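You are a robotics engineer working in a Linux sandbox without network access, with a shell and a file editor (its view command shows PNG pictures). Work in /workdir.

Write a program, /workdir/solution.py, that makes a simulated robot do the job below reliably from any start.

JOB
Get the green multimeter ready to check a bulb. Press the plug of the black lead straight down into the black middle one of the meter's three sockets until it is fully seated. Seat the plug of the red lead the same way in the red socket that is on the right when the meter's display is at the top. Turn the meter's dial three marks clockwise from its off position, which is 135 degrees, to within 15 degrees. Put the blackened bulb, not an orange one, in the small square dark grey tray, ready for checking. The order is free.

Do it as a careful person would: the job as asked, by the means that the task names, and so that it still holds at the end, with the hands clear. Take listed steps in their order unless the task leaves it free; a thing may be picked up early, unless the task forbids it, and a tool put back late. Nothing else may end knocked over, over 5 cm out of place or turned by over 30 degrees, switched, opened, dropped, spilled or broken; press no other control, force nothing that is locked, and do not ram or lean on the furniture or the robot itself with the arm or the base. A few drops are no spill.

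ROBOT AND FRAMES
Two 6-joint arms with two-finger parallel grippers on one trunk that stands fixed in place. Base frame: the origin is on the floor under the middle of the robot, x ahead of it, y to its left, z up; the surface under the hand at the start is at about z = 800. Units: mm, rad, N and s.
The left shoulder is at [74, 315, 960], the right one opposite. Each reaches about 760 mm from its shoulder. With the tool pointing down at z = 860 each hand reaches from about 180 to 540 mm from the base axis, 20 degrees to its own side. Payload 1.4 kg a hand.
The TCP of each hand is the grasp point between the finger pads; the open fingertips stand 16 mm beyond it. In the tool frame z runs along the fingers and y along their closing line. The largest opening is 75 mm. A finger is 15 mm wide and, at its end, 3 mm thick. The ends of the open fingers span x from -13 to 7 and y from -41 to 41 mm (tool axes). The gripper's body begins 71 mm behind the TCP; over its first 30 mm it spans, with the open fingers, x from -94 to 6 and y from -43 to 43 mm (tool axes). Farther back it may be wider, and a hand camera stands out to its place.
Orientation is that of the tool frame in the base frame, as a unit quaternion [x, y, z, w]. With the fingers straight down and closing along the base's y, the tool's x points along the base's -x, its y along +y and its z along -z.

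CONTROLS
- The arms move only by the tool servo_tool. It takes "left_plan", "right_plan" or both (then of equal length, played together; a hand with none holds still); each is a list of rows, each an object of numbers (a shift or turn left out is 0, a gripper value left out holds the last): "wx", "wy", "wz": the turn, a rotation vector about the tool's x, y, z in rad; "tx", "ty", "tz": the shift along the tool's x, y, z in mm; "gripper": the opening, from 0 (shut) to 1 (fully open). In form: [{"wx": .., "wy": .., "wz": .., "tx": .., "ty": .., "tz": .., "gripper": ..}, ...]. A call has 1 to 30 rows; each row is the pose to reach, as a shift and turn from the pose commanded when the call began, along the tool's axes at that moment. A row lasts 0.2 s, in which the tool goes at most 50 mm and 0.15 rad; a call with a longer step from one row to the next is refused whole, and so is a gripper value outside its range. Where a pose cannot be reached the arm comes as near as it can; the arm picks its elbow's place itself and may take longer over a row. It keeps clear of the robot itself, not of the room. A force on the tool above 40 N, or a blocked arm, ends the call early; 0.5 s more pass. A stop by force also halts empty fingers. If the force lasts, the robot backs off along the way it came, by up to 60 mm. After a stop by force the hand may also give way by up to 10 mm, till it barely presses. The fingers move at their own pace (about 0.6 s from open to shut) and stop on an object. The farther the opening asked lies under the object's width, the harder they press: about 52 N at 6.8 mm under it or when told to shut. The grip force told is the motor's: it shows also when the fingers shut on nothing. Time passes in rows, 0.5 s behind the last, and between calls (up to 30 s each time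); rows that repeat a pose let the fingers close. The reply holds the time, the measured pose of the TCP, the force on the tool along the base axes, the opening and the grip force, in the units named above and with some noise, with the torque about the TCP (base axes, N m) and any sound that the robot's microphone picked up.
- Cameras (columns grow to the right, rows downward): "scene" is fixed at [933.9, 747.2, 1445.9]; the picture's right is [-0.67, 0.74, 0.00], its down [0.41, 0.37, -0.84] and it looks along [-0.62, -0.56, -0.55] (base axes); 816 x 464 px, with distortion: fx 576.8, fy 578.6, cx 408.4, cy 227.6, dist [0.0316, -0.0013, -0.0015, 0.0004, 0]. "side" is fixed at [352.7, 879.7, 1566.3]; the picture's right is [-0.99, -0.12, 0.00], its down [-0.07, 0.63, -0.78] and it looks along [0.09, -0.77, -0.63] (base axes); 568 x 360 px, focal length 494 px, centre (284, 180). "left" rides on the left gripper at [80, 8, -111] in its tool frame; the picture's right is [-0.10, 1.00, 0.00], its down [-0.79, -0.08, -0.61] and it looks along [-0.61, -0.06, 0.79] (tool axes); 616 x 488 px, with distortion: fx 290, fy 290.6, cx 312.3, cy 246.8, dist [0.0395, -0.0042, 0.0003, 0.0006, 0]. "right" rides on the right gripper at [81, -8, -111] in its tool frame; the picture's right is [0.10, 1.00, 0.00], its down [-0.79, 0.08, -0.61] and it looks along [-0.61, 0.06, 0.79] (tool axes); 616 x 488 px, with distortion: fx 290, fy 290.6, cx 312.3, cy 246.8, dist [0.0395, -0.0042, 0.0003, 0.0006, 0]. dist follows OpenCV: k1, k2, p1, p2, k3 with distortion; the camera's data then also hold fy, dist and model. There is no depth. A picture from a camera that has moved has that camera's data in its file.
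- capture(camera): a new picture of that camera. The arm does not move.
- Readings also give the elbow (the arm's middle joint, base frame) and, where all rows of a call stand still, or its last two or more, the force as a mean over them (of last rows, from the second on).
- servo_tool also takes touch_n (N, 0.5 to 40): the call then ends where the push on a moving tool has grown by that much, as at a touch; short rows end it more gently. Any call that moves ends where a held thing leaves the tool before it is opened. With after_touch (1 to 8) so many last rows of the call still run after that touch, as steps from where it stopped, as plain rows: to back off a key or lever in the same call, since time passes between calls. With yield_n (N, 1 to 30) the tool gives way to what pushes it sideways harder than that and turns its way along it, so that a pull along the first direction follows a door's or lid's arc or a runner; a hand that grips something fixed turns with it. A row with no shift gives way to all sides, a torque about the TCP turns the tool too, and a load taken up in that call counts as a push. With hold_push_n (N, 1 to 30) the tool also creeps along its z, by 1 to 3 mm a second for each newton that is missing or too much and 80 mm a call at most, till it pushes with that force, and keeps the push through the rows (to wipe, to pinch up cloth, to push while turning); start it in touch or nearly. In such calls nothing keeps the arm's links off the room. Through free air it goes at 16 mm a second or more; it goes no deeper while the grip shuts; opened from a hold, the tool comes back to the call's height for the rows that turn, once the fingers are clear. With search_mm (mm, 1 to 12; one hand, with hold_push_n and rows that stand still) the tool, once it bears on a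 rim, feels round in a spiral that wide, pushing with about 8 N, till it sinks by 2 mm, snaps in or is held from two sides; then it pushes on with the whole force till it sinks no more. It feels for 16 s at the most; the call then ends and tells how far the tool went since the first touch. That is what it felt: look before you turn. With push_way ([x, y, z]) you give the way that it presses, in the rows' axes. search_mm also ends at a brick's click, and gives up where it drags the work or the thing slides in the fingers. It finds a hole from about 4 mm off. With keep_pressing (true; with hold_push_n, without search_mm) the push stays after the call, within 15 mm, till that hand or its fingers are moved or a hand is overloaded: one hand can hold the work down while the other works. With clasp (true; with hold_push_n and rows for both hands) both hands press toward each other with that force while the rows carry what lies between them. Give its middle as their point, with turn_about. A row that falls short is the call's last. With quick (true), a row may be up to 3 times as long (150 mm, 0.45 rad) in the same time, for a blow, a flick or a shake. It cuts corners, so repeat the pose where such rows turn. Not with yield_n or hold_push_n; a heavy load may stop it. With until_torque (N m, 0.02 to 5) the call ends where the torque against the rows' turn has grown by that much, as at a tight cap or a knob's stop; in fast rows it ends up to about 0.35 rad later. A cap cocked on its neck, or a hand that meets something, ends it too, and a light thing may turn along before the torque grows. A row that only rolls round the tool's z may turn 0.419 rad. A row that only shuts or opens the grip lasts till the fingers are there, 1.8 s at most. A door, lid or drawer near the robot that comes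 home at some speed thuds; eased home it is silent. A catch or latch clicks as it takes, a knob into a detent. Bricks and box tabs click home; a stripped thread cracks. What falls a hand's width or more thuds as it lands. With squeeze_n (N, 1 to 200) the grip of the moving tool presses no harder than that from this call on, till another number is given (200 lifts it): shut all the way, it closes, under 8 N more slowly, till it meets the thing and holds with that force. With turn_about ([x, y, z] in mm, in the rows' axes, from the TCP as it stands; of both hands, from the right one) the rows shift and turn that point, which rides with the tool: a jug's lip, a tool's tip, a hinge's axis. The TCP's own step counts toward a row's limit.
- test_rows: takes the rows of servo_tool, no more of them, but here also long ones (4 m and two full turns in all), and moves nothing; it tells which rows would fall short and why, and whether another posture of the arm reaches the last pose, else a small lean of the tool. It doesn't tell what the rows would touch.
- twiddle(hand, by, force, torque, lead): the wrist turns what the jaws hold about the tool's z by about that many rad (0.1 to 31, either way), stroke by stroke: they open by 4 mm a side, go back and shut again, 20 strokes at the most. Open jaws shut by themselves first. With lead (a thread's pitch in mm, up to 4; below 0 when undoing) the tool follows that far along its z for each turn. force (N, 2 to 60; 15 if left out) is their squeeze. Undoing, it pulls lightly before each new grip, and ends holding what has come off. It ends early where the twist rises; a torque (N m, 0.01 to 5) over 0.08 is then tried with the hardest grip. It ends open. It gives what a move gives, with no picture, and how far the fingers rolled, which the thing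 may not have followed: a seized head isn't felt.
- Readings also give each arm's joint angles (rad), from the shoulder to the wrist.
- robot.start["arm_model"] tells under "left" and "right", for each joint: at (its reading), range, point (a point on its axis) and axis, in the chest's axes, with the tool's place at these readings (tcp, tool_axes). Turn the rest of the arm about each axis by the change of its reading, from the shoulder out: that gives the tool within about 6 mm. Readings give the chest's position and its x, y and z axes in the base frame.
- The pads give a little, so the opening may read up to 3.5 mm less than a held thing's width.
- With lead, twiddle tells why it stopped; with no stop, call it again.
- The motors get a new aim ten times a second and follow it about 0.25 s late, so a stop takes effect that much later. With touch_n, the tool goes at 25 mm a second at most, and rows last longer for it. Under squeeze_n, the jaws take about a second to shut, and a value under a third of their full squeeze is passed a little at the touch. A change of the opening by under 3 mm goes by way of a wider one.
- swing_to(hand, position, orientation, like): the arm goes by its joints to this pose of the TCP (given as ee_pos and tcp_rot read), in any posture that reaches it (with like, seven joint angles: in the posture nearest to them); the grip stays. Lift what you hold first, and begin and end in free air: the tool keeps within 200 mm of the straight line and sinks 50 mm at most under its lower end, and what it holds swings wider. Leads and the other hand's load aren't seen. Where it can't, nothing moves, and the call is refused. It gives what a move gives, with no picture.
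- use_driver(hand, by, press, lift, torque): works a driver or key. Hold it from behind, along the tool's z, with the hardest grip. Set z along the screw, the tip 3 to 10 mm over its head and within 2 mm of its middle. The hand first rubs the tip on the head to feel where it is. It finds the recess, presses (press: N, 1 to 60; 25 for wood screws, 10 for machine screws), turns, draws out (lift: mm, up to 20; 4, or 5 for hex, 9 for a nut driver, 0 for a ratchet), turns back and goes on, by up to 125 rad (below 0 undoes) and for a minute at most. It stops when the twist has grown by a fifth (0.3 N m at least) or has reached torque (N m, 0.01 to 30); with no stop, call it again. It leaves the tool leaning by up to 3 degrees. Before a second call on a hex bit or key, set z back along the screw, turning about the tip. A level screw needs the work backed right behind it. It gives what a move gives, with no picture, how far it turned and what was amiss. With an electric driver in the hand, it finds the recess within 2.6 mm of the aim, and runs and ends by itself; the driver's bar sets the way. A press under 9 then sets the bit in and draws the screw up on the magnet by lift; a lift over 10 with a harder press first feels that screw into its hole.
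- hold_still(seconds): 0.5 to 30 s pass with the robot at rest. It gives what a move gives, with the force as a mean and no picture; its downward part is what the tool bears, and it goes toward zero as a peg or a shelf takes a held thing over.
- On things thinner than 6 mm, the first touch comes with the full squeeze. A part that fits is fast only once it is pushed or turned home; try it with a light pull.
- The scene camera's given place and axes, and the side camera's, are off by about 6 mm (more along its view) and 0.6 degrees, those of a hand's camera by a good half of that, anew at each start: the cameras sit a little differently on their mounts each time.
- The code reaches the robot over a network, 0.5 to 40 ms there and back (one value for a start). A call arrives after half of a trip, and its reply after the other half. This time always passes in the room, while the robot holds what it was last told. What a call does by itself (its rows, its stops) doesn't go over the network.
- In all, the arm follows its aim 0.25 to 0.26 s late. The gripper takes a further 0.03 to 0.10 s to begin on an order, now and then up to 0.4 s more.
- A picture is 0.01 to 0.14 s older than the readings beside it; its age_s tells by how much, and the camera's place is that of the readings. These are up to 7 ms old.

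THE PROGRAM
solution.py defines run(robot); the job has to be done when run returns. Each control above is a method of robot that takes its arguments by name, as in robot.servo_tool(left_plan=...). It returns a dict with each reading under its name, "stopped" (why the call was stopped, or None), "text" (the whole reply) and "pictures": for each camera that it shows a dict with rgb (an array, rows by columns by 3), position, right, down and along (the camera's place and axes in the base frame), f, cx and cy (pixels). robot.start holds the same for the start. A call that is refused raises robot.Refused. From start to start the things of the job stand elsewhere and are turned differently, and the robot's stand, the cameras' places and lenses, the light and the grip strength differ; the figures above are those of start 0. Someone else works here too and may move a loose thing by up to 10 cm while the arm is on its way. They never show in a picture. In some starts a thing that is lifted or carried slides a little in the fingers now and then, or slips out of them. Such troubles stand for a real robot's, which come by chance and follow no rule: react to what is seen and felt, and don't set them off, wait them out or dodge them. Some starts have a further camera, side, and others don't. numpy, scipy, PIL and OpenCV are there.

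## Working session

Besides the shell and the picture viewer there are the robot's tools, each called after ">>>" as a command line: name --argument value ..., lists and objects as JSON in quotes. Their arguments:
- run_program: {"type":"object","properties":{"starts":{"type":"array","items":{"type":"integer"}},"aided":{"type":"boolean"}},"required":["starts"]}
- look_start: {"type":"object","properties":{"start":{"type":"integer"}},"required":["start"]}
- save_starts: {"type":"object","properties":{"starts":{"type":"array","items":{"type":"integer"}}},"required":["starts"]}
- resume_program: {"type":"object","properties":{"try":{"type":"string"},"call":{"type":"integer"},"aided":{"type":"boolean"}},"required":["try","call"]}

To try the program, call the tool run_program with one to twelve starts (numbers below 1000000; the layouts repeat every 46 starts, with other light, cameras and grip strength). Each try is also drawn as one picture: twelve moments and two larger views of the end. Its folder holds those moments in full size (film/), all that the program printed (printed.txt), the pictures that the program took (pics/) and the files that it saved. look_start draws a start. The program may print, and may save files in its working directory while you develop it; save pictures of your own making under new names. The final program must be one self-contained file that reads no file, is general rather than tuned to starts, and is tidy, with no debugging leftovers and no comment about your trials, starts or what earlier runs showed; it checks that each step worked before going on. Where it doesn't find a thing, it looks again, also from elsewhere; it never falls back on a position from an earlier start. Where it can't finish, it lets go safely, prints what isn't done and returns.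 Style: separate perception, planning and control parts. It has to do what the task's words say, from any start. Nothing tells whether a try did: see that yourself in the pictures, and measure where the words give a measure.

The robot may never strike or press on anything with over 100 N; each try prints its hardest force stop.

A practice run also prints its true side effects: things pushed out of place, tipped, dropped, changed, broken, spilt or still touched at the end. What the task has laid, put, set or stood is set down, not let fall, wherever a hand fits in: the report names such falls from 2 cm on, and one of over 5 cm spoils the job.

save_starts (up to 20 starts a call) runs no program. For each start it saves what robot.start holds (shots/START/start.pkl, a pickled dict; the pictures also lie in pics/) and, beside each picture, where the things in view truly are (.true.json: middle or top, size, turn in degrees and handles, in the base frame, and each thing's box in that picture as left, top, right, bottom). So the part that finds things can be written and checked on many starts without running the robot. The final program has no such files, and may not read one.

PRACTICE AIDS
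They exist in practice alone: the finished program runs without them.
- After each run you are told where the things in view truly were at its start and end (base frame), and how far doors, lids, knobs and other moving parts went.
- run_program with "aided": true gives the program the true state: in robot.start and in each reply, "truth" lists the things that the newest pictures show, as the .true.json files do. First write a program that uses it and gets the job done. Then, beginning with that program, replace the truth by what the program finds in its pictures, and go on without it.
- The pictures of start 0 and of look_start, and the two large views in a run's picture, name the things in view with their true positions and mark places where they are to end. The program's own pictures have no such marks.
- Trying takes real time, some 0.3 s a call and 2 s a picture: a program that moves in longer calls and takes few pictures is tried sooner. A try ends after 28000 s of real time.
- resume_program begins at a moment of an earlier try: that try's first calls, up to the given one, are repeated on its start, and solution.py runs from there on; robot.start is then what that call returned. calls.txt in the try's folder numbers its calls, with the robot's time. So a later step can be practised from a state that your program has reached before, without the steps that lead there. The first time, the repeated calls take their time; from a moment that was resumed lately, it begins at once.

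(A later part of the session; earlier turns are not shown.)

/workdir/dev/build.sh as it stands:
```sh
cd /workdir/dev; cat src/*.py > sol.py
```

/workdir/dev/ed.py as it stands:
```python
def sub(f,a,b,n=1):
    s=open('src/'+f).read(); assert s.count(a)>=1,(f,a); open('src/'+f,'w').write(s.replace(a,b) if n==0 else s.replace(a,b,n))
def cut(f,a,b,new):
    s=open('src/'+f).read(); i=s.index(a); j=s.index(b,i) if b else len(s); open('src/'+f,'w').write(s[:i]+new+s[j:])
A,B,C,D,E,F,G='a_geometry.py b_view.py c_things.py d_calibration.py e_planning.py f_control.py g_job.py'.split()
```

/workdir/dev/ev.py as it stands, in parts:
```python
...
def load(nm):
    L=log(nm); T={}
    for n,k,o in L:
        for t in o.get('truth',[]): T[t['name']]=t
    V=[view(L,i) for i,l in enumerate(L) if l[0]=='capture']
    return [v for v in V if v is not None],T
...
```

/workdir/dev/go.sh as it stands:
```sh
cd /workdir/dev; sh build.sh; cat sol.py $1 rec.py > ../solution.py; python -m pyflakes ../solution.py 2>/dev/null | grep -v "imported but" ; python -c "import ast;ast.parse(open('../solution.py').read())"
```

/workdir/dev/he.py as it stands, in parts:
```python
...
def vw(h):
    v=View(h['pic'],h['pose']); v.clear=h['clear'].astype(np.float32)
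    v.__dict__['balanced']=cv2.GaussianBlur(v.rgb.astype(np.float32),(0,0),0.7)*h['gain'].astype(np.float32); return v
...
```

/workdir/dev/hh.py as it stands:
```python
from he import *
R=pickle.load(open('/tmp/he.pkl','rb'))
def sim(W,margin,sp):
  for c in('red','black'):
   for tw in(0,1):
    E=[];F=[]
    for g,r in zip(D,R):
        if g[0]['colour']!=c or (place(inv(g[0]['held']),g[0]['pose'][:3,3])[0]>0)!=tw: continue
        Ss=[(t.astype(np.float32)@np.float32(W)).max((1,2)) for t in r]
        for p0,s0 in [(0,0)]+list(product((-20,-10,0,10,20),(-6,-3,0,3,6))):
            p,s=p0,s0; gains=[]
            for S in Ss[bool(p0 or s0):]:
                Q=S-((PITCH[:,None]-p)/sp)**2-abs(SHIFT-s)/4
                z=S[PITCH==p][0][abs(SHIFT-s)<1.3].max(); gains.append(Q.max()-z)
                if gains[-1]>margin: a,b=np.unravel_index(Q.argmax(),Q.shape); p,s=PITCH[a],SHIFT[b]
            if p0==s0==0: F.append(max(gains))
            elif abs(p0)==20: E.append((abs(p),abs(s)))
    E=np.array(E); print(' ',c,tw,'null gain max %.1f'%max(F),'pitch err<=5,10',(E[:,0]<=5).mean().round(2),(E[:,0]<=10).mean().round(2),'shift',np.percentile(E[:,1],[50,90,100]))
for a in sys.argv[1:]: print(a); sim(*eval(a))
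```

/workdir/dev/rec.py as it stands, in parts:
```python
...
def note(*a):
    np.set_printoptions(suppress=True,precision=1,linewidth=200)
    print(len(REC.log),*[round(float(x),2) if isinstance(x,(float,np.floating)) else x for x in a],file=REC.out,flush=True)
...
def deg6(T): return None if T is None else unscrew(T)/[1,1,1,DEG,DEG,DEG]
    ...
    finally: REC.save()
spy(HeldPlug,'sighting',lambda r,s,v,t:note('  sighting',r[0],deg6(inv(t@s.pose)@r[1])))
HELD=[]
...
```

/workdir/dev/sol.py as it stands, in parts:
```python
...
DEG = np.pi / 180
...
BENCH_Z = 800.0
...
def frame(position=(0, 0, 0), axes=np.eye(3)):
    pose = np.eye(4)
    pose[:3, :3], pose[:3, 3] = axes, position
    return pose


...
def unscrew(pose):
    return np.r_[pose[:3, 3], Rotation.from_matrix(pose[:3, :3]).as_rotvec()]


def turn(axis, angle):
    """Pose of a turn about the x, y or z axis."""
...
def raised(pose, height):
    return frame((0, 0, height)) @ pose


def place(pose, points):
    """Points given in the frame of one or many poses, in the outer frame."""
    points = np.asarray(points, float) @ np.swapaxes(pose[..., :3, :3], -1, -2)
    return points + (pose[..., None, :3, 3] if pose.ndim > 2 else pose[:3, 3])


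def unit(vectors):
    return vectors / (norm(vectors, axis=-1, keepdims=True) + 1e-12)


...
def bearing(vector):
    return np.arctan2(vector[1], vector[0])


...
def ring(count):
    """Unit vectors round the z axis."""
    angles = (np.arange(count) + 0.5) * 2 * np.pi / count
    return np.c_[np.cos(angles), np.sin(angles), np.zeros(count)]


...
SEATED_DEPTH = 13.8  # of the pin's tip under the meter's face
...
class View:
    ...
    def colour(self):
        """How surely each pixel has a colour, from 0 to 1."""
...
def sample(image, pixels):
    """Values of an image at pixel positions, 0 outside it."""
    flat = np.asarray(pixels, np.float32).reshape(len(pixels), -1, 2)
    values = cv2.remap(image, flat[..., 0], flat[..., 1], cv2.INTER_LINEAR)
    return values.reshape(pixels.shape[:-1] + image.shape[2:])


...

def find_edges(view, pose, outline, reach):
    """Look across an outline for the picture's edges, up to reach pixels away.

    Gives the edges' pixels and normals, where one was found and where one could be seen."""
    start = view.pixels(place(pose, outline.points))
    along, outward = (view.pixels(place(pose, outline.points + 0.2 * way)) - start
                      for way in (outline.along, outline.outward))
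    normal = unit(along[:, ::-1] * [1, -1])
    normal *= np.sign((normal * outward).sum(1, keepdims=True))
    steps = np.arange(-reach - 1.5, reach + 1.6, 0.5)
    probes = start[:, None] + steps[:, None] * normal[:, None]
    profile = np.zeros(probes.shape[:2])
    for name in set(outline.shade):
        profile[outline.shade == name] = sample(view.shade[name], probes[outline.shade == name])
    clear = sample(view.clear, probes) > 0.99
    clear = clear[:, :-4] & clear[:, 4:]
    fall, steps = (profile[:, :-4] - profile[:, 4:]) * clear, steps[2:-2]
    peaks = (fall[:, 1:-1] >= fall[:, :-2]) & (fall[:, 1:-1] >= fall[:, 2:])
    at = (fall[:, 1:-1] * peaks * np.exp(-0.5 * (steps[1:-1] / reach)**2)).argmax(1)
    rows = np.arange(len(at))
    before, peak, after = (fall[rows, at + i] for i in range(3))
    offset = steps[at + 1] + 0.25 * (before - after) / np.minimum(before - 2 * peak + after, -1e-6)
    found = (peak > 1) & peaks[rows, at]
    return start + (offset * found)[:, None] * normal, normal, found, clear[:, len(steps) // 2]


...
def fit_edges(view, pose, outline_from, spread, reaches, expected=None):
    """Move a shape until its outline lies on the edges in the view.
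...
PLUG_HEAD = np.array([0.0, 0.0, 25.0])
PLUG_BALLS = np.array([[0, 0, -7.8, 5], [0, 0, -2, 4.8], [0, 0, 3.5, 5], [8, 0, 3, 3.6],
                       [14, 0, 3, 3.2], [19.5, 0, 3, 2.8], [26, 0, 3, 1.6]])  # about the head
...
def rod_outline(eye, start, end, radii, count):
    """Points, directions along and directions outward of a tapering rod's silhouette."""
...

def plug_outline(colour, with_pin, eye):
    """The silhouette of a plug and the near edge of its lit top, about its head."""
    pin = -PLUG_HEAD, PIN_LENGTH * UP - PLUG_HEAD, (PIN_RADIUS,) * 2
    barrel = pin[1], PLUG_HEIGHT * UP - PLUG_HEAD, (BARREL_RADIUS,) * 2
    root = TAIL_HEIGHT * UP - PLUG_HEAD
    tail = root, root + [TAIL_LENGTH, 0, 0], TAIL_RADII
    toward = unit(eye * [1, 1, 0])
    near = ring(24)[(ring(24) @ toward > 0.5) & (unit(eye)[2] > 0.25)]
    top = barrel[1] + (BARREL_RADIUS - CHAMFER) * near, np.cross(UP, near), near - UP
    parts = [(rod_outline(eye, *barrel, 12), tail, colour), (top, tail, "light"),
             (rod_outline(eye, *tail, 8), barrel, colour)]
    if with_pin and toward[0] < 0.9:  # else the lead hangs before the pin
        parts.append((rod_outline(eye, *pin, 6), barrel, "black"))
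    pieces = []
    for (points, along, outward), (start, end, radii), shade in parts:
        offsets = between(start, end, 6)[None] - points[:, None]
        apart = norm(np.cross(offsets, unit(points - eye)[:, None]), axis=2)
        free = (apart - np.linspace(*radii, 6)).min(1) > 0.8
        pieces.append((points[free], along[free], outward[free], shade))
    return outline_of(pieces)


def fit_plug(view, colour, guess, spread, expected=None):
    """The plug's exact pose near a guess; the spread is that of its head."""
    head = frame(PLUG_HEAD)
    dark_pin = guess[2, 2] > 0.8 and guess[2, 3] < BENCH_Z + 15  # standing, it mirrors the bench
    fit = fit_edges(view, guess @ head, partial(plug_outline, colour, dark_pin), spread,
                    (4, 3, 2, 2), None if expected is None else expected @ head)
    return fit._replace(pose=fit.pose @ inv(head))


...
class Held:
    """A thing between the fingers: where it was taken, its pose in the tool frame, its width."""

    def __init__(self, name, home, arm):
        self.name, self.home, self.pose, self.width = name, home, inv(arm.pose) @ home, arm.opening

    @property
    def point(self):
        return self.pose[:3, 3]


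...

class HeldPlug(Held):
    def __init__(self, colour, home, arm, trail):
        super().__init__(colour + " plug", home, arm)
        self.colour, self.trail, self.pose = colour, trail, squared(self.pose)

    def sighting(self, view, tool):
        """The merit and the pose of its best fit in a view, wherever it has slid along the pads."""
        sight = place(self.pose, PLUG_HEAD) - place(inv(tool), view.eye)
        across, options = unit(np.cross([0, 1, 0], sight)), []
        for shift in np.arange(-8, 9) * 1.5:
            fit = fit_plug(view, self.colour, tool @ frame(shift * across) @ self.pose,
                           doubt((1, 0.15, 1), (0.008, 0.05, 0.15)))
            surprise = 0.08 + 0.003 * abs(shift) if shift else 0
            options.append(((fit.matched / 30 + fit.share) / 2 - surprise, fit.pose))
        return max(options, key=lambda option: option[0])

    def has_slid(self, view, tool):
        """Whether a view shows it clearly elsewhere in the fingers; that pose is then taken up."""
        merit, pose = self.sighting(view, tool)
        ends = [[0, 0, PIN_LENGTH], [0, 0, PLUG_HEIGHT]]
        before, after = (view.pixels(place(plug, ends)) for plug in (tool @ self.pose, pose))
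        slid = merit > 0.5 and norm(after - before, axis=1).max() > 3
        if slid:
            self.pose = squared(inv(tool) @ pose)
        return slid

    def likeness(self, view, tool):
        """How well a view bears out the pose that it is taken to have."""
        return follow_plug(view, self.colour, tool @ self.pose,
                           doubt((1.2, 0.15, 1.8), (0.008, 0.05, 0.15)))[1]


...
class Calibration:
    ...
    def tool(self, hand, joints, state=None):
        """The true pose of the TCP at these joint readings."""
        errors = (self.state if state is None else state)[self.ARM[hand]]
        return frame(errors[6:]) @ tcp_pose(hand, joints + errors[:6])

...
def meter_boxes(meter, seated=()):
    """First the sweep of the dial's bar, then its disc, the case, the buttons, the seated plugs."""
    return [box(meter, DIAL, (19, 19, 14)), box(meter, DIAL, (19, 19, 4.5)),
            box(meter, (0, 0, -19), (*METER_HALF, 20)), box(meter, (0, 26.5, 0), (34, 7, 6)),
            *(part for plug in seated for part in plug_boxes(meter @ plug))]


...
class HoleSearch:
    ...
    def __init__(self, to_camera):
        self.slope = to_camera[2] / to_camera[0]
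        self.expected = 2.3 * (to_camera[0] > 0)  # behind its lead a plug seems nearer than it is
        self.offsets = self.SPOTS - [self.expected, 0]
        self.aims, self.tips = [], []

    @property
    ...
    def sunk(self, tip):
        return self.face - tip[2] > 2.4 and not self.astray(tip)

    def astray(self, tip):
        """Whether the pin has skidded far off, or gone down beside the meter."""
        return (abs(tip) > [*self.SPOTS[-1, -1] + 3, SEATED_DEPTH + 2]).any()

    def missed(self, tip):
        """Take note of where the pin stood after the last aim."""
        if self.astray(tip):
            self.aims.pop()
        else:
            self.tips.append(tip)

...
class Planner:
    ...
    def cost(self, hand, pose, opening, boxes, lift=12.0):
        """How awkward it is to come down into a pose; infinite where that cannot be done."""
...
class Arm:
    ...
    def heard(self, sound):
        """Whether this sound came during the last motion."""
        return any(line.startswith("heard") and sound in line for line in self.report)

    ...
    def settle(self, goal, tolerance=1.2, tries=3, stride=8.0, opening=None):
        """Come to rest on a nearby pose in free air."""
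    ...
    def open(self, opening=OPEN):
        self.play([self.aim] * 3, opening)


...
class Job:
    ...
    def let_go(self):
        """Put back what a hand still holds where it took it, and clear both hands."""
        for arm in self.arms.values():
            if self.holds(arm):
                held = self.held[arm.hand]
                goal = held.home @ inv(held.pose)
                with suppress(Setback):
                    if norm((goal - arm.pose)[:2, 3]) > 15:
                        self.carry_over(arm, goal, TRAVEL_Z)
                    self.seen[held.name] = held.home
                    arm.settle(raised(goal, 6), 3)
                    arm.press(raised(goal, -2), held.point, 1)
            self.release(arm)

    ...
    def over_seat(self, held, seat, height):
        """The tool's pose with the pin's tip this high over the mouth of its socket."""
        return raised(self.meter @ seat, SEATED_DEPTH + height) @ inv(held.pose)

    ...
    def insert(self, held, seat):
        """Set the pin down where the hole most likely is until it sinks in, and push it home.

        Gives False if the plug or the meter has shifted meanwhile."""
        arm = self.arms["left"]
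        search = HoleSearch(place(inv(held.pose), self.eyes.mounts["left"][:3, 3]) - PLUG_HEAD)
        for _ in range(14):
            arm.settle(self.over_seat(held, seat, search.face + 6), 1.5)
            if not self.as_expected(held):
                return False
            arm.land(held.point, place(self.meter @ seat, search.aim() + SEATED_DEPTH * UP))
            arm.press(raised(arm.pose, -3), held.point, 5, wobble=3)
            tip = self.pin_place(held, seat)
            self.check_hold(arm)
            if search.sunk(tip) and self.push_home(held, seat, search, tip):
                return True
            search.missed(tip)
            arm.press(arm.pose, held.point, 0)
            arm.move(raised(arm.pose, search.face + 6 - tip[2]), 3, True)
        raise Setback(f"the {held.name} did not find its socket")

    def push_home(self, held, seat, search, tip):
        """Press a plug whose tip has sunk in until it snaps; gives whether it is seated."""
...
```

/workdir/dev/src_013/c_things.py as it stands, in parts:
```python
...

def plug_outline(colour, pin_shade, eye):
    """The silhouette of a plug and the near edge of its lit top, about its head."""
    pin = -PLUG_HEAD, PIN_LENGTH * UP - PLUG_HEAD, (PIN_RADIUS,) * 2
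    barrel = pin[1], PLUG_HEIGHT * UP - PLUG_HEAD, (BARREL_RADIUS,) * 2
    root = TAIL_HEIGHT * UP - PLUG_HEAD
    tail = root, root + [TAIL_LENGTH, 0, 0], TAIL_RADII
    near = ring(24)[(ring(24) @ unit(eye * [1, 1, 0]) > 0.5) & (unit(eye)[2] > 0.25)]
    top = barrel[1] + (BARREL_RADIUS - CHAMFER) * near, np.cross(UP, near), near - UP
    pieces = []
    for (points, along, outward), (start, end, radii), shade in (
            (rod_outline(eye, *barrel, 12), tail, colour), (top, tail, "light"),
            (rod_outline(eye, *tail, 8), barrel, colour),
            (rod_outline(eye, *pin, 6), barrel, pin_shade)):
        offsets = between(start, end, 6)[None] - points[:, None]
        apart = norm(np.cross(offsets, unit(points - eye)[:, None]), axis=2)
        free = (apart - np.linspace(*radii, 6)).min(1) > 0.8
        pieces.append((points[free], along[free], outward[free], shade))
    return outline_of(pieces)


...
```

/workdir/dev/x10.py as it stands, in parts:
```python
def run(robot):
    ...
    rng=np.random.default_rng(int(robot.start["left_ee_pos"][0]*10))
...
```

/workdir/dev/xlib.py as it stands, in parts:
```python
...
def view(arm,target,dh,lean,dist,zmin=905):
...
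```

```bash
cd /workdir/dev; cat > /tmp/e1.py <<'EOF'
from ed import *
sub(B,'''def find_edges(view, pose, outline, reach):
    """Look across an outline for the picture's edges, up to reach pixels away.

    Gives the edges' pixels and normals, where one was found and where one could be seen."""
    start = view.pixels(place(pose, outline.points))
    along, outward = (view.pixels(place(pose, outline.points + 0.2 * way)) - start
                      for way in (outline.along, outline.outward))
    normal = unit(along[:, ::-1] * [1, -1])
    normal *= np.sign((normal * outward).sum(1, keepdims=True))
''','''def outline_pixels(view, pose, outline):
    """Where an outline's points lie in a view, and its outward normals there."""
    start = view.pixels(place(pose, outline.points))
    along, outward = (view.pixels(place(pose, outline.points + 0.2 * way)) - start
                      for way in (outline.along, outline.outward))
    normal = unit(along[:, ::-1] * [1, -1])
    return start, normal * np.sign((normal * outward).sum(1, keepdims=True))


def find_edges(view, pose, outline, reach):
    """Look across an outline for the picture's edges, up to reach pixels away.

    Gives the edges' pixels and normals, where one was found and where one could be seen."""
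    start, normal = outline_pixels(view, pose, outline)
''')
sub(C,'def plug_outline(colour, with_pin, eye):','def plug_outline(colour, pin_shade, eye):')
sub(C,'''    if with_pin and toward[0] < 0.9:  # else the lead hangs before the pin
        parts.append((rod_outline(eye, *pin, 6), barrel, "black"))''','''    if pin_shade and toward[0] < 0.9:  # else the lead hangs before the pin
        parts.append((rod_outline(eye, *pin, 6), barrel, pin_shade))''')
sub(C,'''    dark_pin = guess[2, 2] > 0.8 and guess[2, 3] < BENCH_Z + 15  # standing, it mirrors the bench
    fit = fit_edges(view, guess @ head, partial(plug_outline, colour, dark_pin), spread,
                    (4, 3, 2, 2), None if expected is None else expected @ head)''','''    standing = guess[2, 2] > 0.8 and guess[2, 3] < BENCH_Z + 15  # its pin then mirrors the bench
    fit = fit_edges(view, guess @ head, partial(plug_outline, colour, standing and "black"), spread,
                    (4, 3, 2, 2), None if expected is None else expected @ head)''')
sub(C,'''class HeldPlug(Held):
''','''def plug_evidence(view, colour, head, shifts):
    """How strongly a view speaks for a plug's head lying at each of these shifts from a pose."""
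    eye = place(inv(head), view.eye)
    outline = plug_outline(colour, "any", eye)
    normals = outline_pixels(view, head, outline)[1]
    sideways = unit(np.cross(eye, [0, 1, 0]))
    spokes = ring(10)[:, :2] @ [sideways, unit(np.cross(eye, sideways))]
    body = np.vstack([ball[:3] + (ball[3] - 1.2) * spokes for ball in PLUG_BALLS[:6]])
    edges, body = (view.pixels(place(head, points) + shifts[:, None])
                   for points in (outline.points, body))
    evidence = -0.5 * ((1 - sample(view.colour[colour], body)) * sample(view.clear, body)).sum(1)
    for shade in set(outline.shade):
        image, enough = (view.balanced, 30) if shade == "any" else (view.shade[shade], 2.5)
        pixels, outward = edges[:, outline.shade == shade], normals[outline.shade == shade]
        fall = sample(image, pixels - outward) - sample(image, pixels + outward)
        fall = norm(fall, axis=-1) if shade == "any" else fall
        votes = np.clip(fall / enough, -0.4, 1) - 0.45
        evidence += (votes * (sample(view.clear, pixels) > 0.99)).sum(1)
    return evidence


class HeldPlug(Held):
''')
cut(C,'    def sighting(self, view, tool):','    def likeness(','''    def sighting(self, view, tool):
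        """Its best pose between the pads in a view, and by how much it beats the present one."""
        head = self.pose @ frame(PLUG_HEAD)
        across = unit(np.cross([0, 1, 0], head[:3, 3] - place(inv(tool), view.eye)))
        slides, sides = np.mgrid[-12:12.1:0.4, -0.4:0.5:0.4].reshape(2, -1)
        shifts = np.outer(slides, across) + np.outer(sides, [0, 1, 0])
        pitches = np.arange(-35, 36, 5) * DEG
        heads = [head @ turn("y", pitch) for pitch in pitches]
        scores = np.max([[plug_evidence(view, self.colour, tool @ pitched @ turn("z", yaw * DEG),
                                        shifts @ tool[:3, :3].T) for pitched in heads]
                         for yaw in range(-21, 22, 7)], 0)
        present = scores[pitches == 0, abs(slides) < 1.3].max()
        scores -= (pitches[:, None] / (15 * DEG))**2 + abs(slides) / 4
        pitch, shift = np.unravel_index(scores.argmax(), scores.shape)
        return frame(slides[shift] * across) @ heads[pitch] @ frame(-PLUG_HEAD), scores.max() - present

    def has_slid(self, view, tool):
        """Whether a view shows it clearly elsewhere in the fingers; that pose is then taken up."""
        pose, gain = self.sighting(view, tool)
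        if gain > 4:
            self.pose = pose
        return gain > 4

''')
EOF
python /tmp/e1.py 2>&1 || PYTHONPATH=. python /tmp/e1.py; sh build.sh
cat > hi.py <<'EOF'
from he import *
class A_: pass
def mk(h,p0,s0):
    o=HeldPlug.__new__(HeldPlug); o.colour=h['colour']; head=h['held']@frame(PLUG_HEAD); ac=unit(np.cross([0,1,0],head[:3,3]-h['pose'][:3,3]))
    o.pose=frame(s0*ac)@head@turn('y',p0*DEG)@frame(-PLUG_HEAD); return o,head,ac
def one(a):
    k,g=a; rng=np.random.default_rng(k); V=[vw(h) for h in g]; I=np.eye(4)
    o,head,ac=mk(g[0],0,0); gains=[o.sighting(v,I)[1] for v in V]
    p0,s0=rng.choice([-20,20]),rng.uniform(-6,6); o,_,_=mk(g[0],p0,s0); n=0
    for v in V[1:4]: n+=o.has_slid(v,I)
    d=inv(head)@o.pose@frame(PLUG_HEAD)
    return g[0]['colour'],place(inv(g[0]['held']),g[0]['pose'][:3,3])[0]>0,max(gains),abs(unscrew(d)[4]/DEG),abs((place(o.pose,PLUG_HEAD)-head[:3,3])@ac),n,g[0]['run']
if __name__=='__main__':
    t=time.time(); R=Pool().map(one,list(enumerate(D))); print(len(D),time.time()-t)
    for c in('red','black'):
        for tw in(0,1):
            E=np.array([r[2:6] for r in R if r[:2]==(c,tw)])
            print(c,tw,len(E),'gain',np.sort(E[:,0])[-3:],'pitch<=5,10',(E[:,1]<5.1).mean().round(2),(E[:,1]<10.1).mean().round(2),'shift',np.percentile(E[:,2],[50,90,100]),'n',E[:,3].mean().round(1))
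EOF
python hi.py
```

```text
Traceback (most recent call last):
  File "/tmp/e1.py", line 1, in <module>
    from ed import *
ModuleNotFoundError: No module named 'ed'
20 36.943026065826416
red 0 4 gain [1.8 2.5 3.4] pitch<=5,10 0.5 0.75 shift [0.6 1.9 2.4] n 0.8
red 1 6 gain [1.  1.3 1.5] pitch<=5,10 0.17 0.17 shift [1.9 2.4 2.6] n 0.5
black 0 5 gain [1.6 1.7 3.1] pitch<=5,10 1.0 1.0 shift [0.4 0.8 0.8] n 1.0
black 1 5 gain [0.9 2.2 2.4] pitch<=5,10 0.0 0.2 shift [0.6 2.  2.6] n 0.8
```

```bash
cd /workdir/dev; ls /tmp/he.pkl && python hh.py "[1,1,1,1,1,.5,.5,-.15],4,15"; sed 's/if pin_shade and toward\[0\] < 0.9:/if pin_shade=="any" or pin_shade and toward[0] < 0.9:/' -i sol.py; python hi.py
```

```text
/tmp/he.pkl
[1,1,1,1,1,.5,.5,-.15],4,15
  red 0 null gain max 2.6 pitch err<=5,10 0.68 0.78 shift [1.2 1.6 3. ]
  red 1 null gain max 4.2 pitch err<=5,10 0.52 0.72 shift [0.4 3.  6. ]
  black 0 null gain max 1.6 pitch err<=5,10 0.94 0.94 shift [0.4 0.8 3. ]
  black 1 null gain max 2.5 pitch err<=5,10 0.66 0.82 shift [0.4 0.4 0.4]
20 43.99544072151184
red 0 4 gain [1.8 2.5 3.4] pitch<=5,10 0.5 0.75 shift [0.6 1.9 2.4] n 0.8
red 1 6 gain [0.7 1.1 4.3] pitch<=5,10 0.67 0.83 shift [0.3 1.8 2.6] n 0.8
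black 0 5 gain [1.6 1.7 3.1] pitch<=5,10 1.0 1.0 shift [0.4 0.8 0.8] n 1.0
black 1 5 gain [1.3 1.4 1.6] pitch<=5,10 0.6 0.8 shift [0.5 1.8 2.6] n 0.8
```

```bash
cd /workdir/dev; cat > /tmp/e1.py <<'EOF'
from ed import *
sub(C,'''    if pin_shade and toward[0] < 0.9:  # else the lead hangs before the pin
''','''    if pin_shade:
''')
sub(C,'''    standing = guess[2, 2] > 0.8 and guess[2, 3] < BENCH_Z + 15  # its pin then mirrors the bench
    fit = fit_edges(view, guess @ head, partial(plug_outline, colour, standing and "black"), spread,
''','''    standing = guess[2, 2] > 0.8 and guess[2, 3] < BENCH_Z + 15  # its pin then mirrors the bench
    behind_lead = abs(bearing(place(inv(guess), view.eye))) < 0.45
    pin_shade = "black" if standing and not behind_lead else None
    fit = fit_edges(view, guess @ head, partial(plug_outline, colour, pin_shade), spread,
''')
sub(C,'''        return frame(slides[shift] * across) @ heads[pitch] @ frame(-PLUG_HEAD), scores.max() - present
''','''        best = frame(slides[shift] * across) @ heads[pitch] @ frame(-PLUG_HEAD)
        return best, scores.max() - present
''')
EOF
PYTHONPATH=. python /tmp/e1.py; sh build.sh; python - <<'EOF'
import pickle
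D=pickle.load(open('/workdir/dev/hd.pkl','rb')); print([(g[0]['run'][-14:],g[0]['colour'][0],len(g)) for g in D])
EOF
ls ../runs | tail -32 | tr '\n' ' '; ls ../runs/03[34]*/held.pkl
```

```text
[('035_start1472', 'r', 4), ('035_start1472', 'b', 4), ('035_start1473', 'r', 4), ('035_start1473', 'b', 5), ('035_start1477', 'r', 7), ('035_start1477', 'b', 4), ('035_start1478', 'r', 4), ('035_start1478', 'b', 5), ('035_start1480', 'r', 5), ('035_start1480', 'b', 4), ('035_start1484', 'r', 5), ('035_start1484', 'b', 4), ('035_start1485', 'r', 4), ('035_start1485', 'b', 5), ('035_start1489', 'r', 4), ('035_start1489', 'b', 5), ('035_start1490', 'r', 4), ('035_start1490', 'b', 5), ('035_start1493', 'r', 5), ('035_start1493', 'b', 5)]
032_start1343 032_start1349 032_start1350 032_start1353 033_start1390 033_start1391 033_start1394 033_start1400 033_start1401 033_start1403 033_start1404 033_start1405 033_start1406 033_start1407 033_start1414 033_start1415 034_start1428 034_start1429 034_start1430 034_start1445 034_start1446 034_start1460 035_start1472 035_start1473 035_start1477 035_start1478 035_start1480 035_start1484 035_start1485 035_start1489 035_start1490 035_start1493 ls: cannot access '../runs/03[34]*/held.pkl': No such file or directory
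```

```bash
cd /workdir/dev; grep -n "SEATED_DEPTH\b.*=\|PIN_LENGTH.*=\|^SOCKETS\|^METER_HALF" src/*.py | head; cat ../runs/03[0-5]*/out.txt | grep -B1 "pushed 12" | grep -A1 pressed | grep -v "^--" | paste - - | sed 's/[][]//g' | awk '{print $5,$9,$10}' | sort -n | awk '{printf "%s/%s/%s ",$1,substr($2,1,1),$3}' | cut -c1-2500
```

```text
src/a_geometry.py:201:METER_HALF = np.array([50.0, 99.0])
src/a_geometry.py:202:SOCKETS = {"spare": np.array([-22.0, -78.0, 1.0]), "black": np.array([0.0, -78.0, 1.0]),
src/a_geometry.py:211:PIN_LENGTH, PLUG_HEIGHT, TAIL_HEIGHT, TAIL_LENGTH = 14.0, 32.0, 28.0, 21.7
src/a_geometry.py:213:SEATED_DEPTH = 13.8  # of the pin's tip under the meter's face
```

```bash
cd /workdir/dev; ls ../runs/035_start1472 ../runs/033_start1390; grep -h -A6 "pressed" ../runs/035_start1472/out.txt | head -30
```

```text
../runs/033_start1390:
calls.txt
film.png
out.txt
printed.txt
solution.py

../runs/035_start1472:
calls.txt
film
film.png
held.pkl
log.pkl
out.txt
pics
printed.txt
solution.py
88 pressed [-0.2  0.2 -6.4]
89    TRUE red lead plug [537.0, 80.0, 840.0] 91.0 2
89    reply heard: snap
91   meter fit 84 0.79 [-1.   1.7 -1.6  0.3  0.2 -0.5]
91 pushed 15 True -13.32 lean 25
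95 STEP seat_plug black
97   meter fit 134 0.9 [ 0.4  0.5 -0.7  0.1  0.4 -0.2]
--
126 pressed [ 3.1 -0.  -6.2]
127    TRUE black lead plug [505.0, 61.0, 841.0] -56.0 0
127    reply heard: snap
129   meter fit 108 0.73 [-1.1  1.7 -1.3  0.5  0.4 -0.1]
129 pushed 15 True -13.08 lean 37
133 STEP seat_plug red
133 STEP seat_plug black
```

```bash
cd /workdir/dev; python - <<'EOF'
import glob,re,numpy as np
ok=[];bad=[];n=[]
for f in sorted(glob.glob('../runs/02[5-9]*/out.txt')+glob.glob('../runs/03[0-35]*/out.txt')):
    last=None;k=0
    for l in open(f):
        if ' pressed ' in l:
            last=[float(x) for x in re.findall(r'-?\d+\.\d*',l)][:3]; k+=1
        m=re.search(r'pushed \S+ (True|False) (\S+)',l)
        if m and m[1]=='True' and last: ok.append(last); n.append(k); k=0; last=None
ok=np.array(ok); print(len(ok)); 
for i in range(3): print(np.sort(ok[:,i])[:6],np.sort(ok[:,i])[-6:])
print(np.bincount(n))
EOF
```

```text
165
[-10.   -3.5  -3.2  -3.1  -2.   -1.8] [5.4 5.4 5.6 5.9 6.1 7.9]
[-1.2 -0.9 -0.8 -0.8 -0.7 -0.7] [0.5 0.6 0.6 0.8 0.9 1.4]
[-10.1 -10.   -9.2  -8.5  -8.3  -8.3] [-3.6 -3.4 -3.2 -3.2 -2.9 -1.9]
[ 0 77 45 16  7  3  3  1  1  1  0  2  0  1  1  3  2  0  0  0  1  0  0  1]
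```

```bash
cd /workdir/dev; cat > /tmp/e1.py <<'EOF'
from ed import *
sub(C,'''    """A thing between the fingers: where it was taken, its pose in the tool frame, its width."""

    def __init__(self, name, home, arm):
        self.name, self.home, self.pose, self.width = name, home, inv(arm.pose) @ home, arm.opening
''','''    """A thing between the fingers, with its pose in the tool frame."""

    def __init__(self, name, home, arm):
        self.name, self.pose, self.width = name, inv(arm.pose) @ home, arm.opening
        self.home, self.taken = home, arm.pose  # where it lay, and the tool's pose there
''')
sub(C,'''        if gain > 4:
            self.pose = pose
        return gain > 4
''','''        slid = gain > 4.5
        if slid:
            self.pose = pose
        return slid
''')
sub(E,'''        self.aims, self.tips = [], []
''','''        self.aims, self.tips, self.skids = [], [], 0
''')
sub(E,'[*self.SPOTS[-1, -1] + 3, SEATED_DEPTH + 2]','[*self.SPOTS[-1, -1] + 3, SEATED_DEPTH - 2]')
sub(E,'''            self.aims.pop()
''','''            self.aims.pop()
            self.skids += 1
''')
sub(G,'''        for _ in range(14):
            arm.settle(self.over_seat(held, seat, search.face + 6), 1.5)''','''        while len(search.tips) < 14 and search.skids < 2:
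            arm.settle(self.over_seat(held, seat, search.face + 6), 1.5)''')
sub(G,'''            if search.sunk(tip) and self.push_home(held, seat, search, tip):''','''            if (search.sunk(tip) or arm.heard("snap")) and self.push_home(held, seat, search, tip):''')
sub(G,'''                goal = held.home @ inv(held.pose)
                with suppress(Setback):
''','''                goal = held.home @ inv(held.pose)
                if np.isinf(self.planner.cost(arm.hand, goal, 19, meter_boxes(self.meter))):
                    goal = held.taken
                with suppress(Setback):
''')
sub(G,'''                    self.seen[held.name] = held.home
                    arm.settle(raised(goal, 6), 3)
''','''                    self.seen[held.name] = held.home
                    arm.settle(raised(goal, 6), tries=1)
''')
s=open('rec.py').read()
s=s.replace("note('  sighting',r[0],deg6(inv(t@s.pose)@r[1]))","note('  sighting',r[1],deg6(frame(-PLUG_HEAD)@inv(s.pose)@r[0]@frame(PLUG_HEAD)))")
open('rec.py','w').write(s)
EOF
PYTHONPATH=. python /tmp/e1.py; sh go.sh x10.py; awk 'length>100' sol.py; cat sm.sh; df -h /workdir | tail -1; python - <<'EOF'
import glob,re,numpy as np
for f in sorted(glob.glob('/workdir/runs/02[5-9]*/out.txt')+glob.glob('/workdir/runs/03[0-35]*/out.txt')):
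    T=[[float(x) for x in re.findall(r'-?\d+\.\d*',l)][:3] for l in open(f) if ' pressed ' in l]
    a=[t for t in T if (np.abs(t)>[13,8,11.8]).any()]
    if a: print(f[-22:-8],a[:5],len(a))
EOF
```

```text
# sm.sh NNN [maxchars]: one line per start
for d in $(ls -dv /workdir/runs/$1_start*); do echo "${d##*start}: $(grep -E "SETBACK|CRASH|Error|righting|DRAW|pressed|pushed .*True|pushed 30|unexpected|thud|plug grasp|left the tool|stopped" $d/out.txt | sed -E 's/  */ /g; s/^[0-9]+ pressed //; s/pushed /P/; s/ True .*/ snap/; s/reply //; s/\[ /[/g; s/ \]/]/g; s/plug grasp lean /l/; s/ skew /k/; s/ trail /t/; s/ tail.*//; s/SETBACK (the )?/!/; s/righting.*/righting/; s/DRAW.*/DRAW/' | cut -c1-44 | tr '\n' ';' | cut -c1-${2:-700})"; done
/dev/vda        252G  4.1G   78G   6% /
ns/025_start60 [[3.5, -4.1, -14.3]] 1
ns/026_start57 [[-4.2, -13.8, -1.1], [-5.3, 0.9, -26.6]] 2
ns/026_start60 [[4.9, -2.0, -14.3]] 1
/027_start1023 [[10.0, -21.0, -7.5]] 1
/028_start1023 [[-4.9, -12.9, -0.3], [-4.7, -9.4, -0.6], [5.8, -3.4, -23.1]] 3
/028_start1034 [[6.9, 12.3, -11.2], [-5.6, 1.9, -18.5], [-3.9, 3.4, -17.9], [-8.1, 5.0, -18.3], [-2.3, 21.9, -19.7]] 5
/028_start1115 [[3.0, 8.8, -0.4]] 1
/029_start1164 [[3.2, -0.4, -12.3], [2.6, 0.5, -12.9], [2.5, 0.3, -12.6], [2.3, 0.2, -13.1], [2.1, 0.2, -12.9]] 5
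```

```bash
cd /workdir/dev; grep -E "SETBACK|pressed|pushed|STEP|snap|TRUE (black|red) lead plug" ../runs/029_start1164/out.txt | sed -n '8,60p' | cut -c1-70 | tr '\n' ';' | sed 's/  */ /g' | cut -c1-2000
```

```text
97 TRUE red lead plug [603.0, -10.0, 881.0] -109.0 2;99 TRUE red lead plug [603.0, -11.0, 862.0] -109.0 2;106 TRUE red lead plug [602.0, -10.0, 854.0] -109.0 2;108 pressed [ 1.5 -0.6 0.4];110 TRUE red lead plug [603.0, -10.0, 864.0] -109.0 2;113 TRUE red lead plug [598.0, -9.0, 859.0] -109.0 3;120 pressed [ 5.4 -0.6 0.4];124 TRUE red lead plug [604.0, -10.0, 863.0] -109.0 1;125 TRUE red lead plug [603.0, -10.0, 855.0] -108.0 2;133 TRUE red lead plug [600.0, -9.0, 848.0] -108.0 3;134 pressed [ 3.8 -0.5 -5.6];135 TRUE red lead plug [599.0, -8.0, 841.0] -108.0 2;135 reply heard: snap;136 pushed 12 True -12.37;138 pushed 15 False -12.29;142 STEP seat_plug black;173 TRUE black lead plug [442.0, 91.0, 949.0] -26.0 2;174 TRUE black lead plug [588.0, -33.0, 962.0] -102.0 1;175 TRUE black lead plug [594.0, -34.0, 882.0] -102.0 1;177 TRUE black lead plug [596.0, -31.0, 863.0] -102.0 0;178 TRUE black lead plug [599.0, -32.0, 875.0] -102.0 1;179 TRUE black lead plug [598.0, -31.0, 866.0] -102.0 1;183 TRUE black lead plug [599.0, -31.0, 860.0] -103.0 1;188 TRUE black lead plug [601.0, -32.0, 854.0] -104.0 1;190 pressed [-1.8 0.4 -1.6];193 TRUE black lead plug [600.0, -30.0, 860.0] -103.0 2;200 TRUE black lead plug [597.0, -29.0, 854.0] -104.0 1;202 pressed [ 2.7 -0.5 -1.4];206 TRUE black lead plug [601.0, -29.0, 860.0] -104.0 2;209 TRUE black lead plug [597.0, -29.0, 855.0] -104.0 1;210 TRUE black lead plug [600.0, -31.0, 861.0] -104.0 2;213 TRUE black lead plug [597.0, -30.0, 854.0] -104.0 1;215 pressed [ 3.3 0.2 -1.5];219 TRUE black lead plug [600.0, -30.0, 861.0] -104.0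 2;226 TRUE black lead plug [598.0, -30.0, 854.0] -104.0 2;227 TRUE black lead plug [597.0, -30.0, 848.0] -105.0 1;228 pressed [ 0.9 0.6 -7.3];230 pushed 12 False -8.06;232 pushed 15 False -7.37;233 TRUE black lead plug [606.0, -35.0, 850.0] -105.0 5;233 TRUE red lead plug [608.0, -13.0, 841.0] -109.0 1;234 pushed 18 False -5.9;237 TRUE black lead plug [600.0, -31.0, 852.0] -105.0 3;237 TRUE red lead plug [602.
```

>>> run_program --starts '[1520,1521,1522,1537,1538,1552]' --aided true

```text
start 1520: the program ran to its end; ended at 532 s after 249 calls; force stops 0; side effects: none; picture: runs/036_start1520/film.png
truly, at the start (base frame, mm): black lead plug middle [457.0, 326.0, 816.0], turned -172.0 degrees; green multimeter middle [429.0, 147.0, 819.0], turned -4.0 degrees; red lead plug middle [528.0, 270.0, 816.0], turned 13.0 degrees; green multimeter dial middle [428.0, 130.0, 843.0], turned to 0.0 degrees (shut 0.0, open 180.0); blackened bulb middle [530.0, -101.0, 811.0], turned -90.0 degrees; small tray middle [370.0, -238.0, 810.0], turned -48.0 degrees; green multimeter hold button middle [405.0, 175.0, 840.0], slid to -0.0 (shut 0.0, open 2.0); green multimeter light button middle [422.0, 174.0, 840.0], slid to -0.0 (shut 0.0, open 2.0); green multimeter max button middle [439.0, 173.0, 840.0], slid to -0.0 (shut 0.0, open 2.0); green multimeter rel button middle [456.0, 172.0, 840.0], slid to -0.0 (shut 0.0, open 2.0); blue ring lug middle [591.0, -376.0, 803.0], turned -85.0 degrees; relay middle [610.0, -250.0, 820.0], turned -40.0 degrees; green ring lug middle [625.0, -364.0, 803.0], turned -89.0 degrees; black bench probe middle [628.0, 266.0, 805.0], turned 174.0 degrees; left bench drawer middle [455.0, 140.0, 684.0],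 slid to 0.0 (shut 0.0, open 320.0); yellow ring lug middle [659.0, -352.0, 803.0], turned -93.0 degrees
truly, at the end (base frame, mm): black lead plug middle [419.0, 79.0, 841.0], turned -173.0 degrees; green multimeter middle [427.0, 148.0, 819.0], turned -5.0 degrees; red lead plug middle [450.0, 68.0, 841.0], turned 87.0 degrees; green multimeter dial middle [425.0, 132.0, 843.0], turned to 0.0 degrees (shut 0.0, open 180.0); blackened bulb middle [530.0, -101.0, 811.0], turned -90.0 degrees; small tray middle [370.0, -238.0, 810.0], turned -48.0 degrees; green multimeter hold button middle [404.0, 177.0, 840.0], slid to -0.0 (shut 0.0, open 2.0); green multimeter light button middle [421.0, 175.0, 840.0], slid to -0.0 (shut 0.0, open 2.0); green multimeter max button middle [438.0, 174.0, 840.0], slid to -0.0 (shut 0.0, open 2.0); green multimeter rel button middle [454.0, 172.0, 840.0], slid to -0.0 (shut 0.0, open 2.0); blue ring lug middle [591.0, -376.0, 803.0], turned -85.0 degrees; right bench drawer middle [455.0, -540.0, 684.0], slid to 0.0 (shut 0.0, open 320.0); green ring lug middle [625.0, -364.0, 803.0], turned -89.0 degrees; relay middle [610.0, -250.0, 820.0], turned -40.0 degrees; black bench probe middle [622.0, 257.0, 805.0], turned -179.0 degrees; indicator bulb middle [657.0, 382.0, 811.0], turned -50.0 degrees
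truly, parts that move: green multimeter dial turns from 0 (shut) to 180 (open) degrees: 0 at the start, 0 to 0 on the way, 0 at the end; green multimeter hold button slides from 0 (shut) to 2 (open) mm: -0 at the start, -0 to -0 on the way, -0 at the end; green multimeter light button slides from 0 (shut) to 2 (open) mm: -0 at the start, -0 to -0 on the way, -0 at the end; green multimeter max button slides from 0 (shut) to 2 (open) mm: -0 at the start, -0 to -0 on the way, -0 at the end; green multimeter rel button slides from 0 (shut) to 2 (open) mm: -0 at the start, -0 to -0 on the way, -0 at the end; left bench drawer slides from 0 (shut) to 320 (open) mm: 0 at the start, 0 to 0 on the way, 0 at the end; right bench drawer slides from 0 (shut) to 320 (open) mm: 0 at the start, 0 to 0 on the way, 0 at the end

start 1521: the program ran to its end; ended at 677 s after 327 calls; force stops 0; side effects: none; picture: runs/036_start1521/film.png
truly, at the start (base frame, mm): black lead plug middle [457.0, 222.0, 816.0], turned -109.0 degrees; green multimeter middle [445.0, 82.0, 819.0], turned -92.0 degrees; red lead plug middle [563.0, 175.0, 816.0], turned 123.0 degrees; green multimeter dial middle [428.0, 83.0, 843.0], turned to 0.0 degrees (shut 0.0, open 180.0); blackened bulb middle [530.0, -151.0, 811.0], turned -90.0 degrees; small tray middle [420.0, -127.0, 810.0], turned -29.0 degrees; green multimeter hold button middle [472.0, 107.0, 840.0], slid to -0.0 (shut 0.0, open 2.0); relay middle [610.0, -300.0, 820.0], turned -40.0 degrees; green multimeter light button middle [471.0, 90.0, 840.0], slid to -0.0 (shut 0.0, open 2.0); green multimeter max button middle [471.0, 73.0, 840.0], slid to -0.0 (shut 0.0, open 2.0); blue ring lug middle [591.0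, -426.0, 803.0], turned -85.0 degrees; green multimeter rel button middle [470.0, 56.0, 840.0], slid to -0.0 (shut 0.0, open 2.0); black bench probe middle [628.0, 216.0, 805.0], turned 174.0 degrees; green ring lug middle [625.0, -414.0, 803.0], turned -89.0 degrees; black bench lead middle [646.0, 224.0, 803.0]; indicator bulb middle [657.0, 332.0, 811.0], turned -50.0 degrees
truly, at the end (base frame, mm): black lead plug middle [361.0, 83.0, 841.0], turned -176.0 degrees; green multimeter middle [439.0, 79.0, 819.0], turned -86.0 degrees; red lead plug middle [371.0, 51.0, 841.0], turned 80.0 degrees; green multimeter dial middle [422.0, 78.0, 843.0], turned to 0.0 degrees (shut 0.0, open 180.0); blackened bulb middle [530.0, -151.0, 811.0], turned -90.0 degrees; small tray middle [420.0, -127.0, 810.0], turned -29.0 degrees; blue ring lug middle [591.0, -426.0, 803.0], turned -85.0 degrees; green multimeter hold button middle [464.0, 106.0, 840.0], slid to -0.0 (shut 0.0, open 2.0); green multimeter light button middle [465.0, 90.0, 840.0], slid to -0.0 (shut 0.0, open 2.0); relay middle [610.0, -300.0, 820.0], turned -40.0 degrees; green ring lug middle [625.0, -414.0, 803.0], turned -89.0 degrees; green multimeter max button middle [466.0, 73.0, 840.0], slid to -0.0 (shut 0.0, open 2.0); right bench drawer middle [455.0, -590.0, 684.0], slid to 0.0 (shut 0.0, open 320.0); green multimeter rel button middle [467.0, 56.0, 840.0], slid to -0.0 (shut 0.0, open 2.0); indicator bulb middle [657.0, 332.0, 811.0], turned -50.0 degrees; black bench probe middle [606.0, 184.0, 805.0], turned -162.0 degrees
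truly, parts that move: green multimeter dial turns from 0 (shut) to 180 (open) degrees: 0 at the start, 0 to 0 on the way, 0 at the end; green multimeter hold button slides from 0 (shut) to 2 (open) mm: -0 at the start, -0 to -0 on the way, -0 at the end; green multimeter light button slides from 0 (shut) to 2 (open) mm: -0 at the start, -0 to -0 on the way, -0 at the end; green multimeter max button slides from 0 (shut) to 2 (open) mm: -0 at the start, -0 to -0 on the way, -0 at the end; green multimeter rel button slides from 0 (shut) to 2 (open) mm: -0 at the start, -0 to -0 on the way, -0 at the end; left bench drawer slides from 0 (shut) to 320 (open) mm: 0 at the start, 0 to 0 on the way, 0 at the end; right bench drawer slides from 0 (shut) to 320 (open) mm: 0 at the start, 0 to 0 on the way, 0 at the end

start 1522: the program ran to its end; ended at 700 s after 317 calls; force stops 0; side effects: none; picture: runs/036_start1522/film.png
truly, at the start (base frame, mm): 
truly, at the end (base frame, mm): black lead plug middle [365.0, 14.0, 841.0], turned 167.0 degrees; green multimeter middle [434.0, -26.0, 819.0], turned -114.0 degrees; red lead plug middle [361.0, -20.0, 841.0], turned 55.0 degrees; green multimeter dial middle [419.0, -20.0, 843.0], turned to 0.0 degrees (shut 0.0, open 180.0); blackened bulb middle [530.0, -151.0, 811.0], turned -90.0 degrees; small tray middle [412.0, -215.0, 810.0], turned -6.0 degrees; blue ring lug middle [591.0, -426.0, 803.0], turned -85.0 degrees; relay middle [610.0, -300.0, 820.0], turned -40.0 degrees; green ring lug middle [625.0, -414.0, 803.0], turned -89.0 degrees; right bench drawer middle [455.0, -590.0, 684.0], slid to 0.0 (shut 0.0, open 320.0); green multimeter rel button middle [448.0, -60.0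, 840.0], slid to -0.0 (shut 0.0, open 2.0); green multimeter max button middle [455.0, -45.0, 840.0], slid to -0.0 (shut 0.0, open 2.0); yellow ring lug middle [659.0, -402.0, 803.0], turned -93.0 degrees; indicator bulb middle [657.0, 332.0, 811.0], turned -50.0 degrees; green multimeter light button middle [461.0, -29.0, 840.0], slid to -0.0 (shut 0.0, open 2.0); black bench probe middle [620.0, 211.0, 805.0], turned 171.0 degrees
truly, parts that move: green multimeter dial turns from 0 (shut) to 180 (open) degrees: 0 at the start, 0 to 0.2 on the way, 0 at the end; green multimeter max button slides from 0 (shut) to 2 (open) mm: -0 at the start, -0 to -0 on the way, -0 at the end; green multimeter light button slides from 0 (shut) to 2 (open) mm: -0 at the start, -0 to -0 on the way, -0 at the end; green multimeter rel button slides from 0 (shut) to 2 (open) mm: -0 at the start, -0 to -0 on the way, -0 at the end; green multimeter hold button slides from 0 (shut) to 2 (open) mm: -0 at the start, -0 to -0 on the way, -0 at the end; left bench drawer slides from 0 (shut) to 320 (open) mm: 0 at the start, 0 to 0 on the way, 0 at the end; right bench drawer slides from 0 (shut) to 320 (open) mm: 0 at the start, 0 to 0 on the way, 0 at the end

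start 1537: the program ran to its end; ended at 338 s after 151 calls; force stops 0; side effects: none; picture: runs/036_start1537/film.png
truly, at the start (base frame, mm): 
truly, at the end (base frame, mm): 
truly, parts that move: green multimeter dial turns from 0 (shut) to 180 (open) degrees: 0 at the start, 0 to 0 on the way, 0 at the end; green multimeter rel button slides from 0 (shut) to 2 (open) mm: -0 at the start, -0 to -0 on the way, -0 at the end; green multimeter max button slides from 0 (shut) to 2 (open) mm: -0 at the start, -0 to -0 on the way, -0 at the end; green multimeter light button slides from 0 (shut) to 2 (open) mm: -0 at the start, -0 to -0 on the way, -0 at the end; green multimeter hold button slides from 0 (shut) to 2 (open) mm: -0 at the start, -0 to -0 on the way, -0 at the end

start 1538: the program ran to its end; ended at 247 s after 115 calls; force stops 0; side effects: none; picture: runs/036_start1538/film.png
truly, at the start (base frame, mm): 
truly, at the end (base frame, mm): black lead plug middle [356.0, 32.0, 841.0], turned 18.0 degrees; green multimeter middle [329.0, 113.0, 819.0], turned 19.0 degrees; red lead plug middle [383.0, 47.0, 841.0], turned 91.0 degrees; green multimeter dial middle [334.0, 97.0, 843.0], turned to 0.0 degrees (shut 0.0, open 180.0); blackened bulb middle [480.0, -101.0, 811.0], turned -90.0 degrees; small tray middle [320.0, -152.0, 810.0], turned -29.0 degrees; green multimeter rel button middle [344.0, 146.0, 840.0], slid to -0.0 (shut 0.0, open 2.0); green multimeter max button middle [328.0, 141.0, 840.0], slid to -0.0 (shut 0.0, open 2.0); green multimeter light button middle [312.0, 135.0, 840.0], slid to -0.0 (shut 0.0, open 2.0); green multimeter hold button middle [296.0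, 130.0, 840.0], slid to -0.0 (shut 0.0, open 2.0); blue ring lug middle [541.0, -376.0, 803.0], turned -85.0 degrees; green ring lug middle [575.0, -364.0, 803.0], turned -89.0 degrees; indicator bulb middle [607.0, 382.0, 811.0], turned -50.0 degrees; black bench probe middle [573.0, 265.0, 805.0], turned 174.0 degrees; right bench drawer middle [405.0, -540.0, 684.0], slid to 0.0 (shut 0.0, open 320.0); relay middle [560.0, -250.0, 820.0], turned -40.0 degrees
truly, parts that move: green multimeter dial turns from 0 (shut) to 180 (open) degrees: 0 at the start, 0 to 0 on the way, 0 at the end; green multimeter rel button slides from 0 (shut) to 2 (open) mm: -0 at the start, -0 to -0 on the way, -0 at the end; green multimeter max button slides from 0 (shut) to 2 (open) mm: -0 at the start, -0 to -0 on the way, -0 at the end; green multimeter light button slides from 0 (shut) to 2 (open) mm: -0 at the start, -0 to -0 on the way, -0 at the end; green multimeter hold button slides from 0 (shut) to 2 (open) mm: -0 at the start, -0 to -0 on the way, -0 at the end; right bench drawer slides from 0 (shut) to 320 (open) mm: 0 at the start, 0 to 0 on the way, 0 at the end; left bench drawer slides from 0 (shut) to 320 (open) mm: 0 at the start, 0 to 0 on the way, 0 at the end

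start 1552: the program ran to its end; ended at 292 s after 124 calls; force stops 0; side effects: none; picture: runs/036_start1552/film.png
truly, at the start (base frame, mm): black lead plug middle [546.0, 271.0, 816.0], turned -100.0 degrees; green multimeter middle [534.0, 7.0, 819.0], turned -63.0 degrees; red lead plug middle [557.0, 141.0, 816.0], turned 23.0 degrees; green multimeter dial middle [519.0, -1.0, 843.0], turned to 0.0 degrees (shut 0.0, open 180.0); blackened bulb middle [630.0, -151.0, 811.0], turned -90.0 degrees; small tray middle [460.0, -265.0, 810.0], turned 25.0 degrees; green multimeter hold button middle [546.0, 41.0, 840.0], slid to -0.0 (shut 0.0, open 2.0); relay middle [710.0, -300.0, 820.0], turned -40.0 degrees; green multimeter light button middle [554.0, 26.0, 840.0], slid to -0.0 (shut 0.0, open 2.0); left bench drawer middle [555.0, 90.0, 684.0], slid to 0.0 (shut 0.0, open 320.0); green multimeter max button middle [561.0, 11.0, 840.0], slid to -0.0 (shut 0.0, open 2.0); green multimeter rel button middle [569.0, -4.0, 840.0], slid to -0.0 (shut 0.0, open 2.0); black bench lead middle [730.0, 257.0, 804.0]; black bench probe middle [728.0, 216.0, 805.0], turned 174.0 degrees; green ring lug middle [725.0, -414.0, 803.0], turned -89.0 degrees; relay middle [730.0, -170.0, 820.0], turned -76.0 degrees
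truly, at the end (base frame, mm): black lead plug middle [463.0, -18.0, 841.0], turned 171.0 degrees; green multimeter middle [532.0, 8.0, 819.0], turned -64.0 degrees; red lead plug middle [480.0, -46.0, 841.0], turned 90.0 degrees; green multimeter dial middle [517.0, 0.0, 843.0], turned to 0.0 degrees (shut 0.0, open 180.0); blackened bulb middle [630.0, -151.0, 811.0], turned -90.0 degrees; small tray middle [460.0, -265.0, 810.0], turned 25.0 degrees; right bench drawer middle [555.0, -590.0, 684.0], slid to 0.0 (shut 0.0, open 320.0); blue ring lug middle [691.0, -426.0, 803.0], turned -85.0 degrees; green multimeter hold button middle [545.0, 42.0, 840.0], slid to -0.0 (shut 0.0, open 2.0)
truly, parts that move: green multimeter dial turns from 0 (shut) to 180 (open) degrees: 0 at the start, 0 to 0 on the way, 0 at the end; green multimeter hold button slides from 0 (shut) to 2 (open) mm: -0 at the start, -0 to -0 on the way, -0 at the end; green multimeter light button slides from 0 (shut) to 2 (open) mm: -0 at the start, -0 to -0 on the way, -0 at the end; left bench drawer slides from 0 (shut) to 320 (open) mm: 0 at the start, 0 to 0 on the way, 0 at the end; green multimeter max button slides from 0 (shut) to 2 (open) mm: -0 at the start, -0 to -0 on the way, -0 at the end; green multimeter rel button slides from 0 (shut) to 2 (open) mm: -0 at the start, -0 to -0 on the way, -0 at the end; right bench drawer slides from 0 (shut) to 320 (open) mm: 0 at the start, 0 to 0 on the way, 0 at the end
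```

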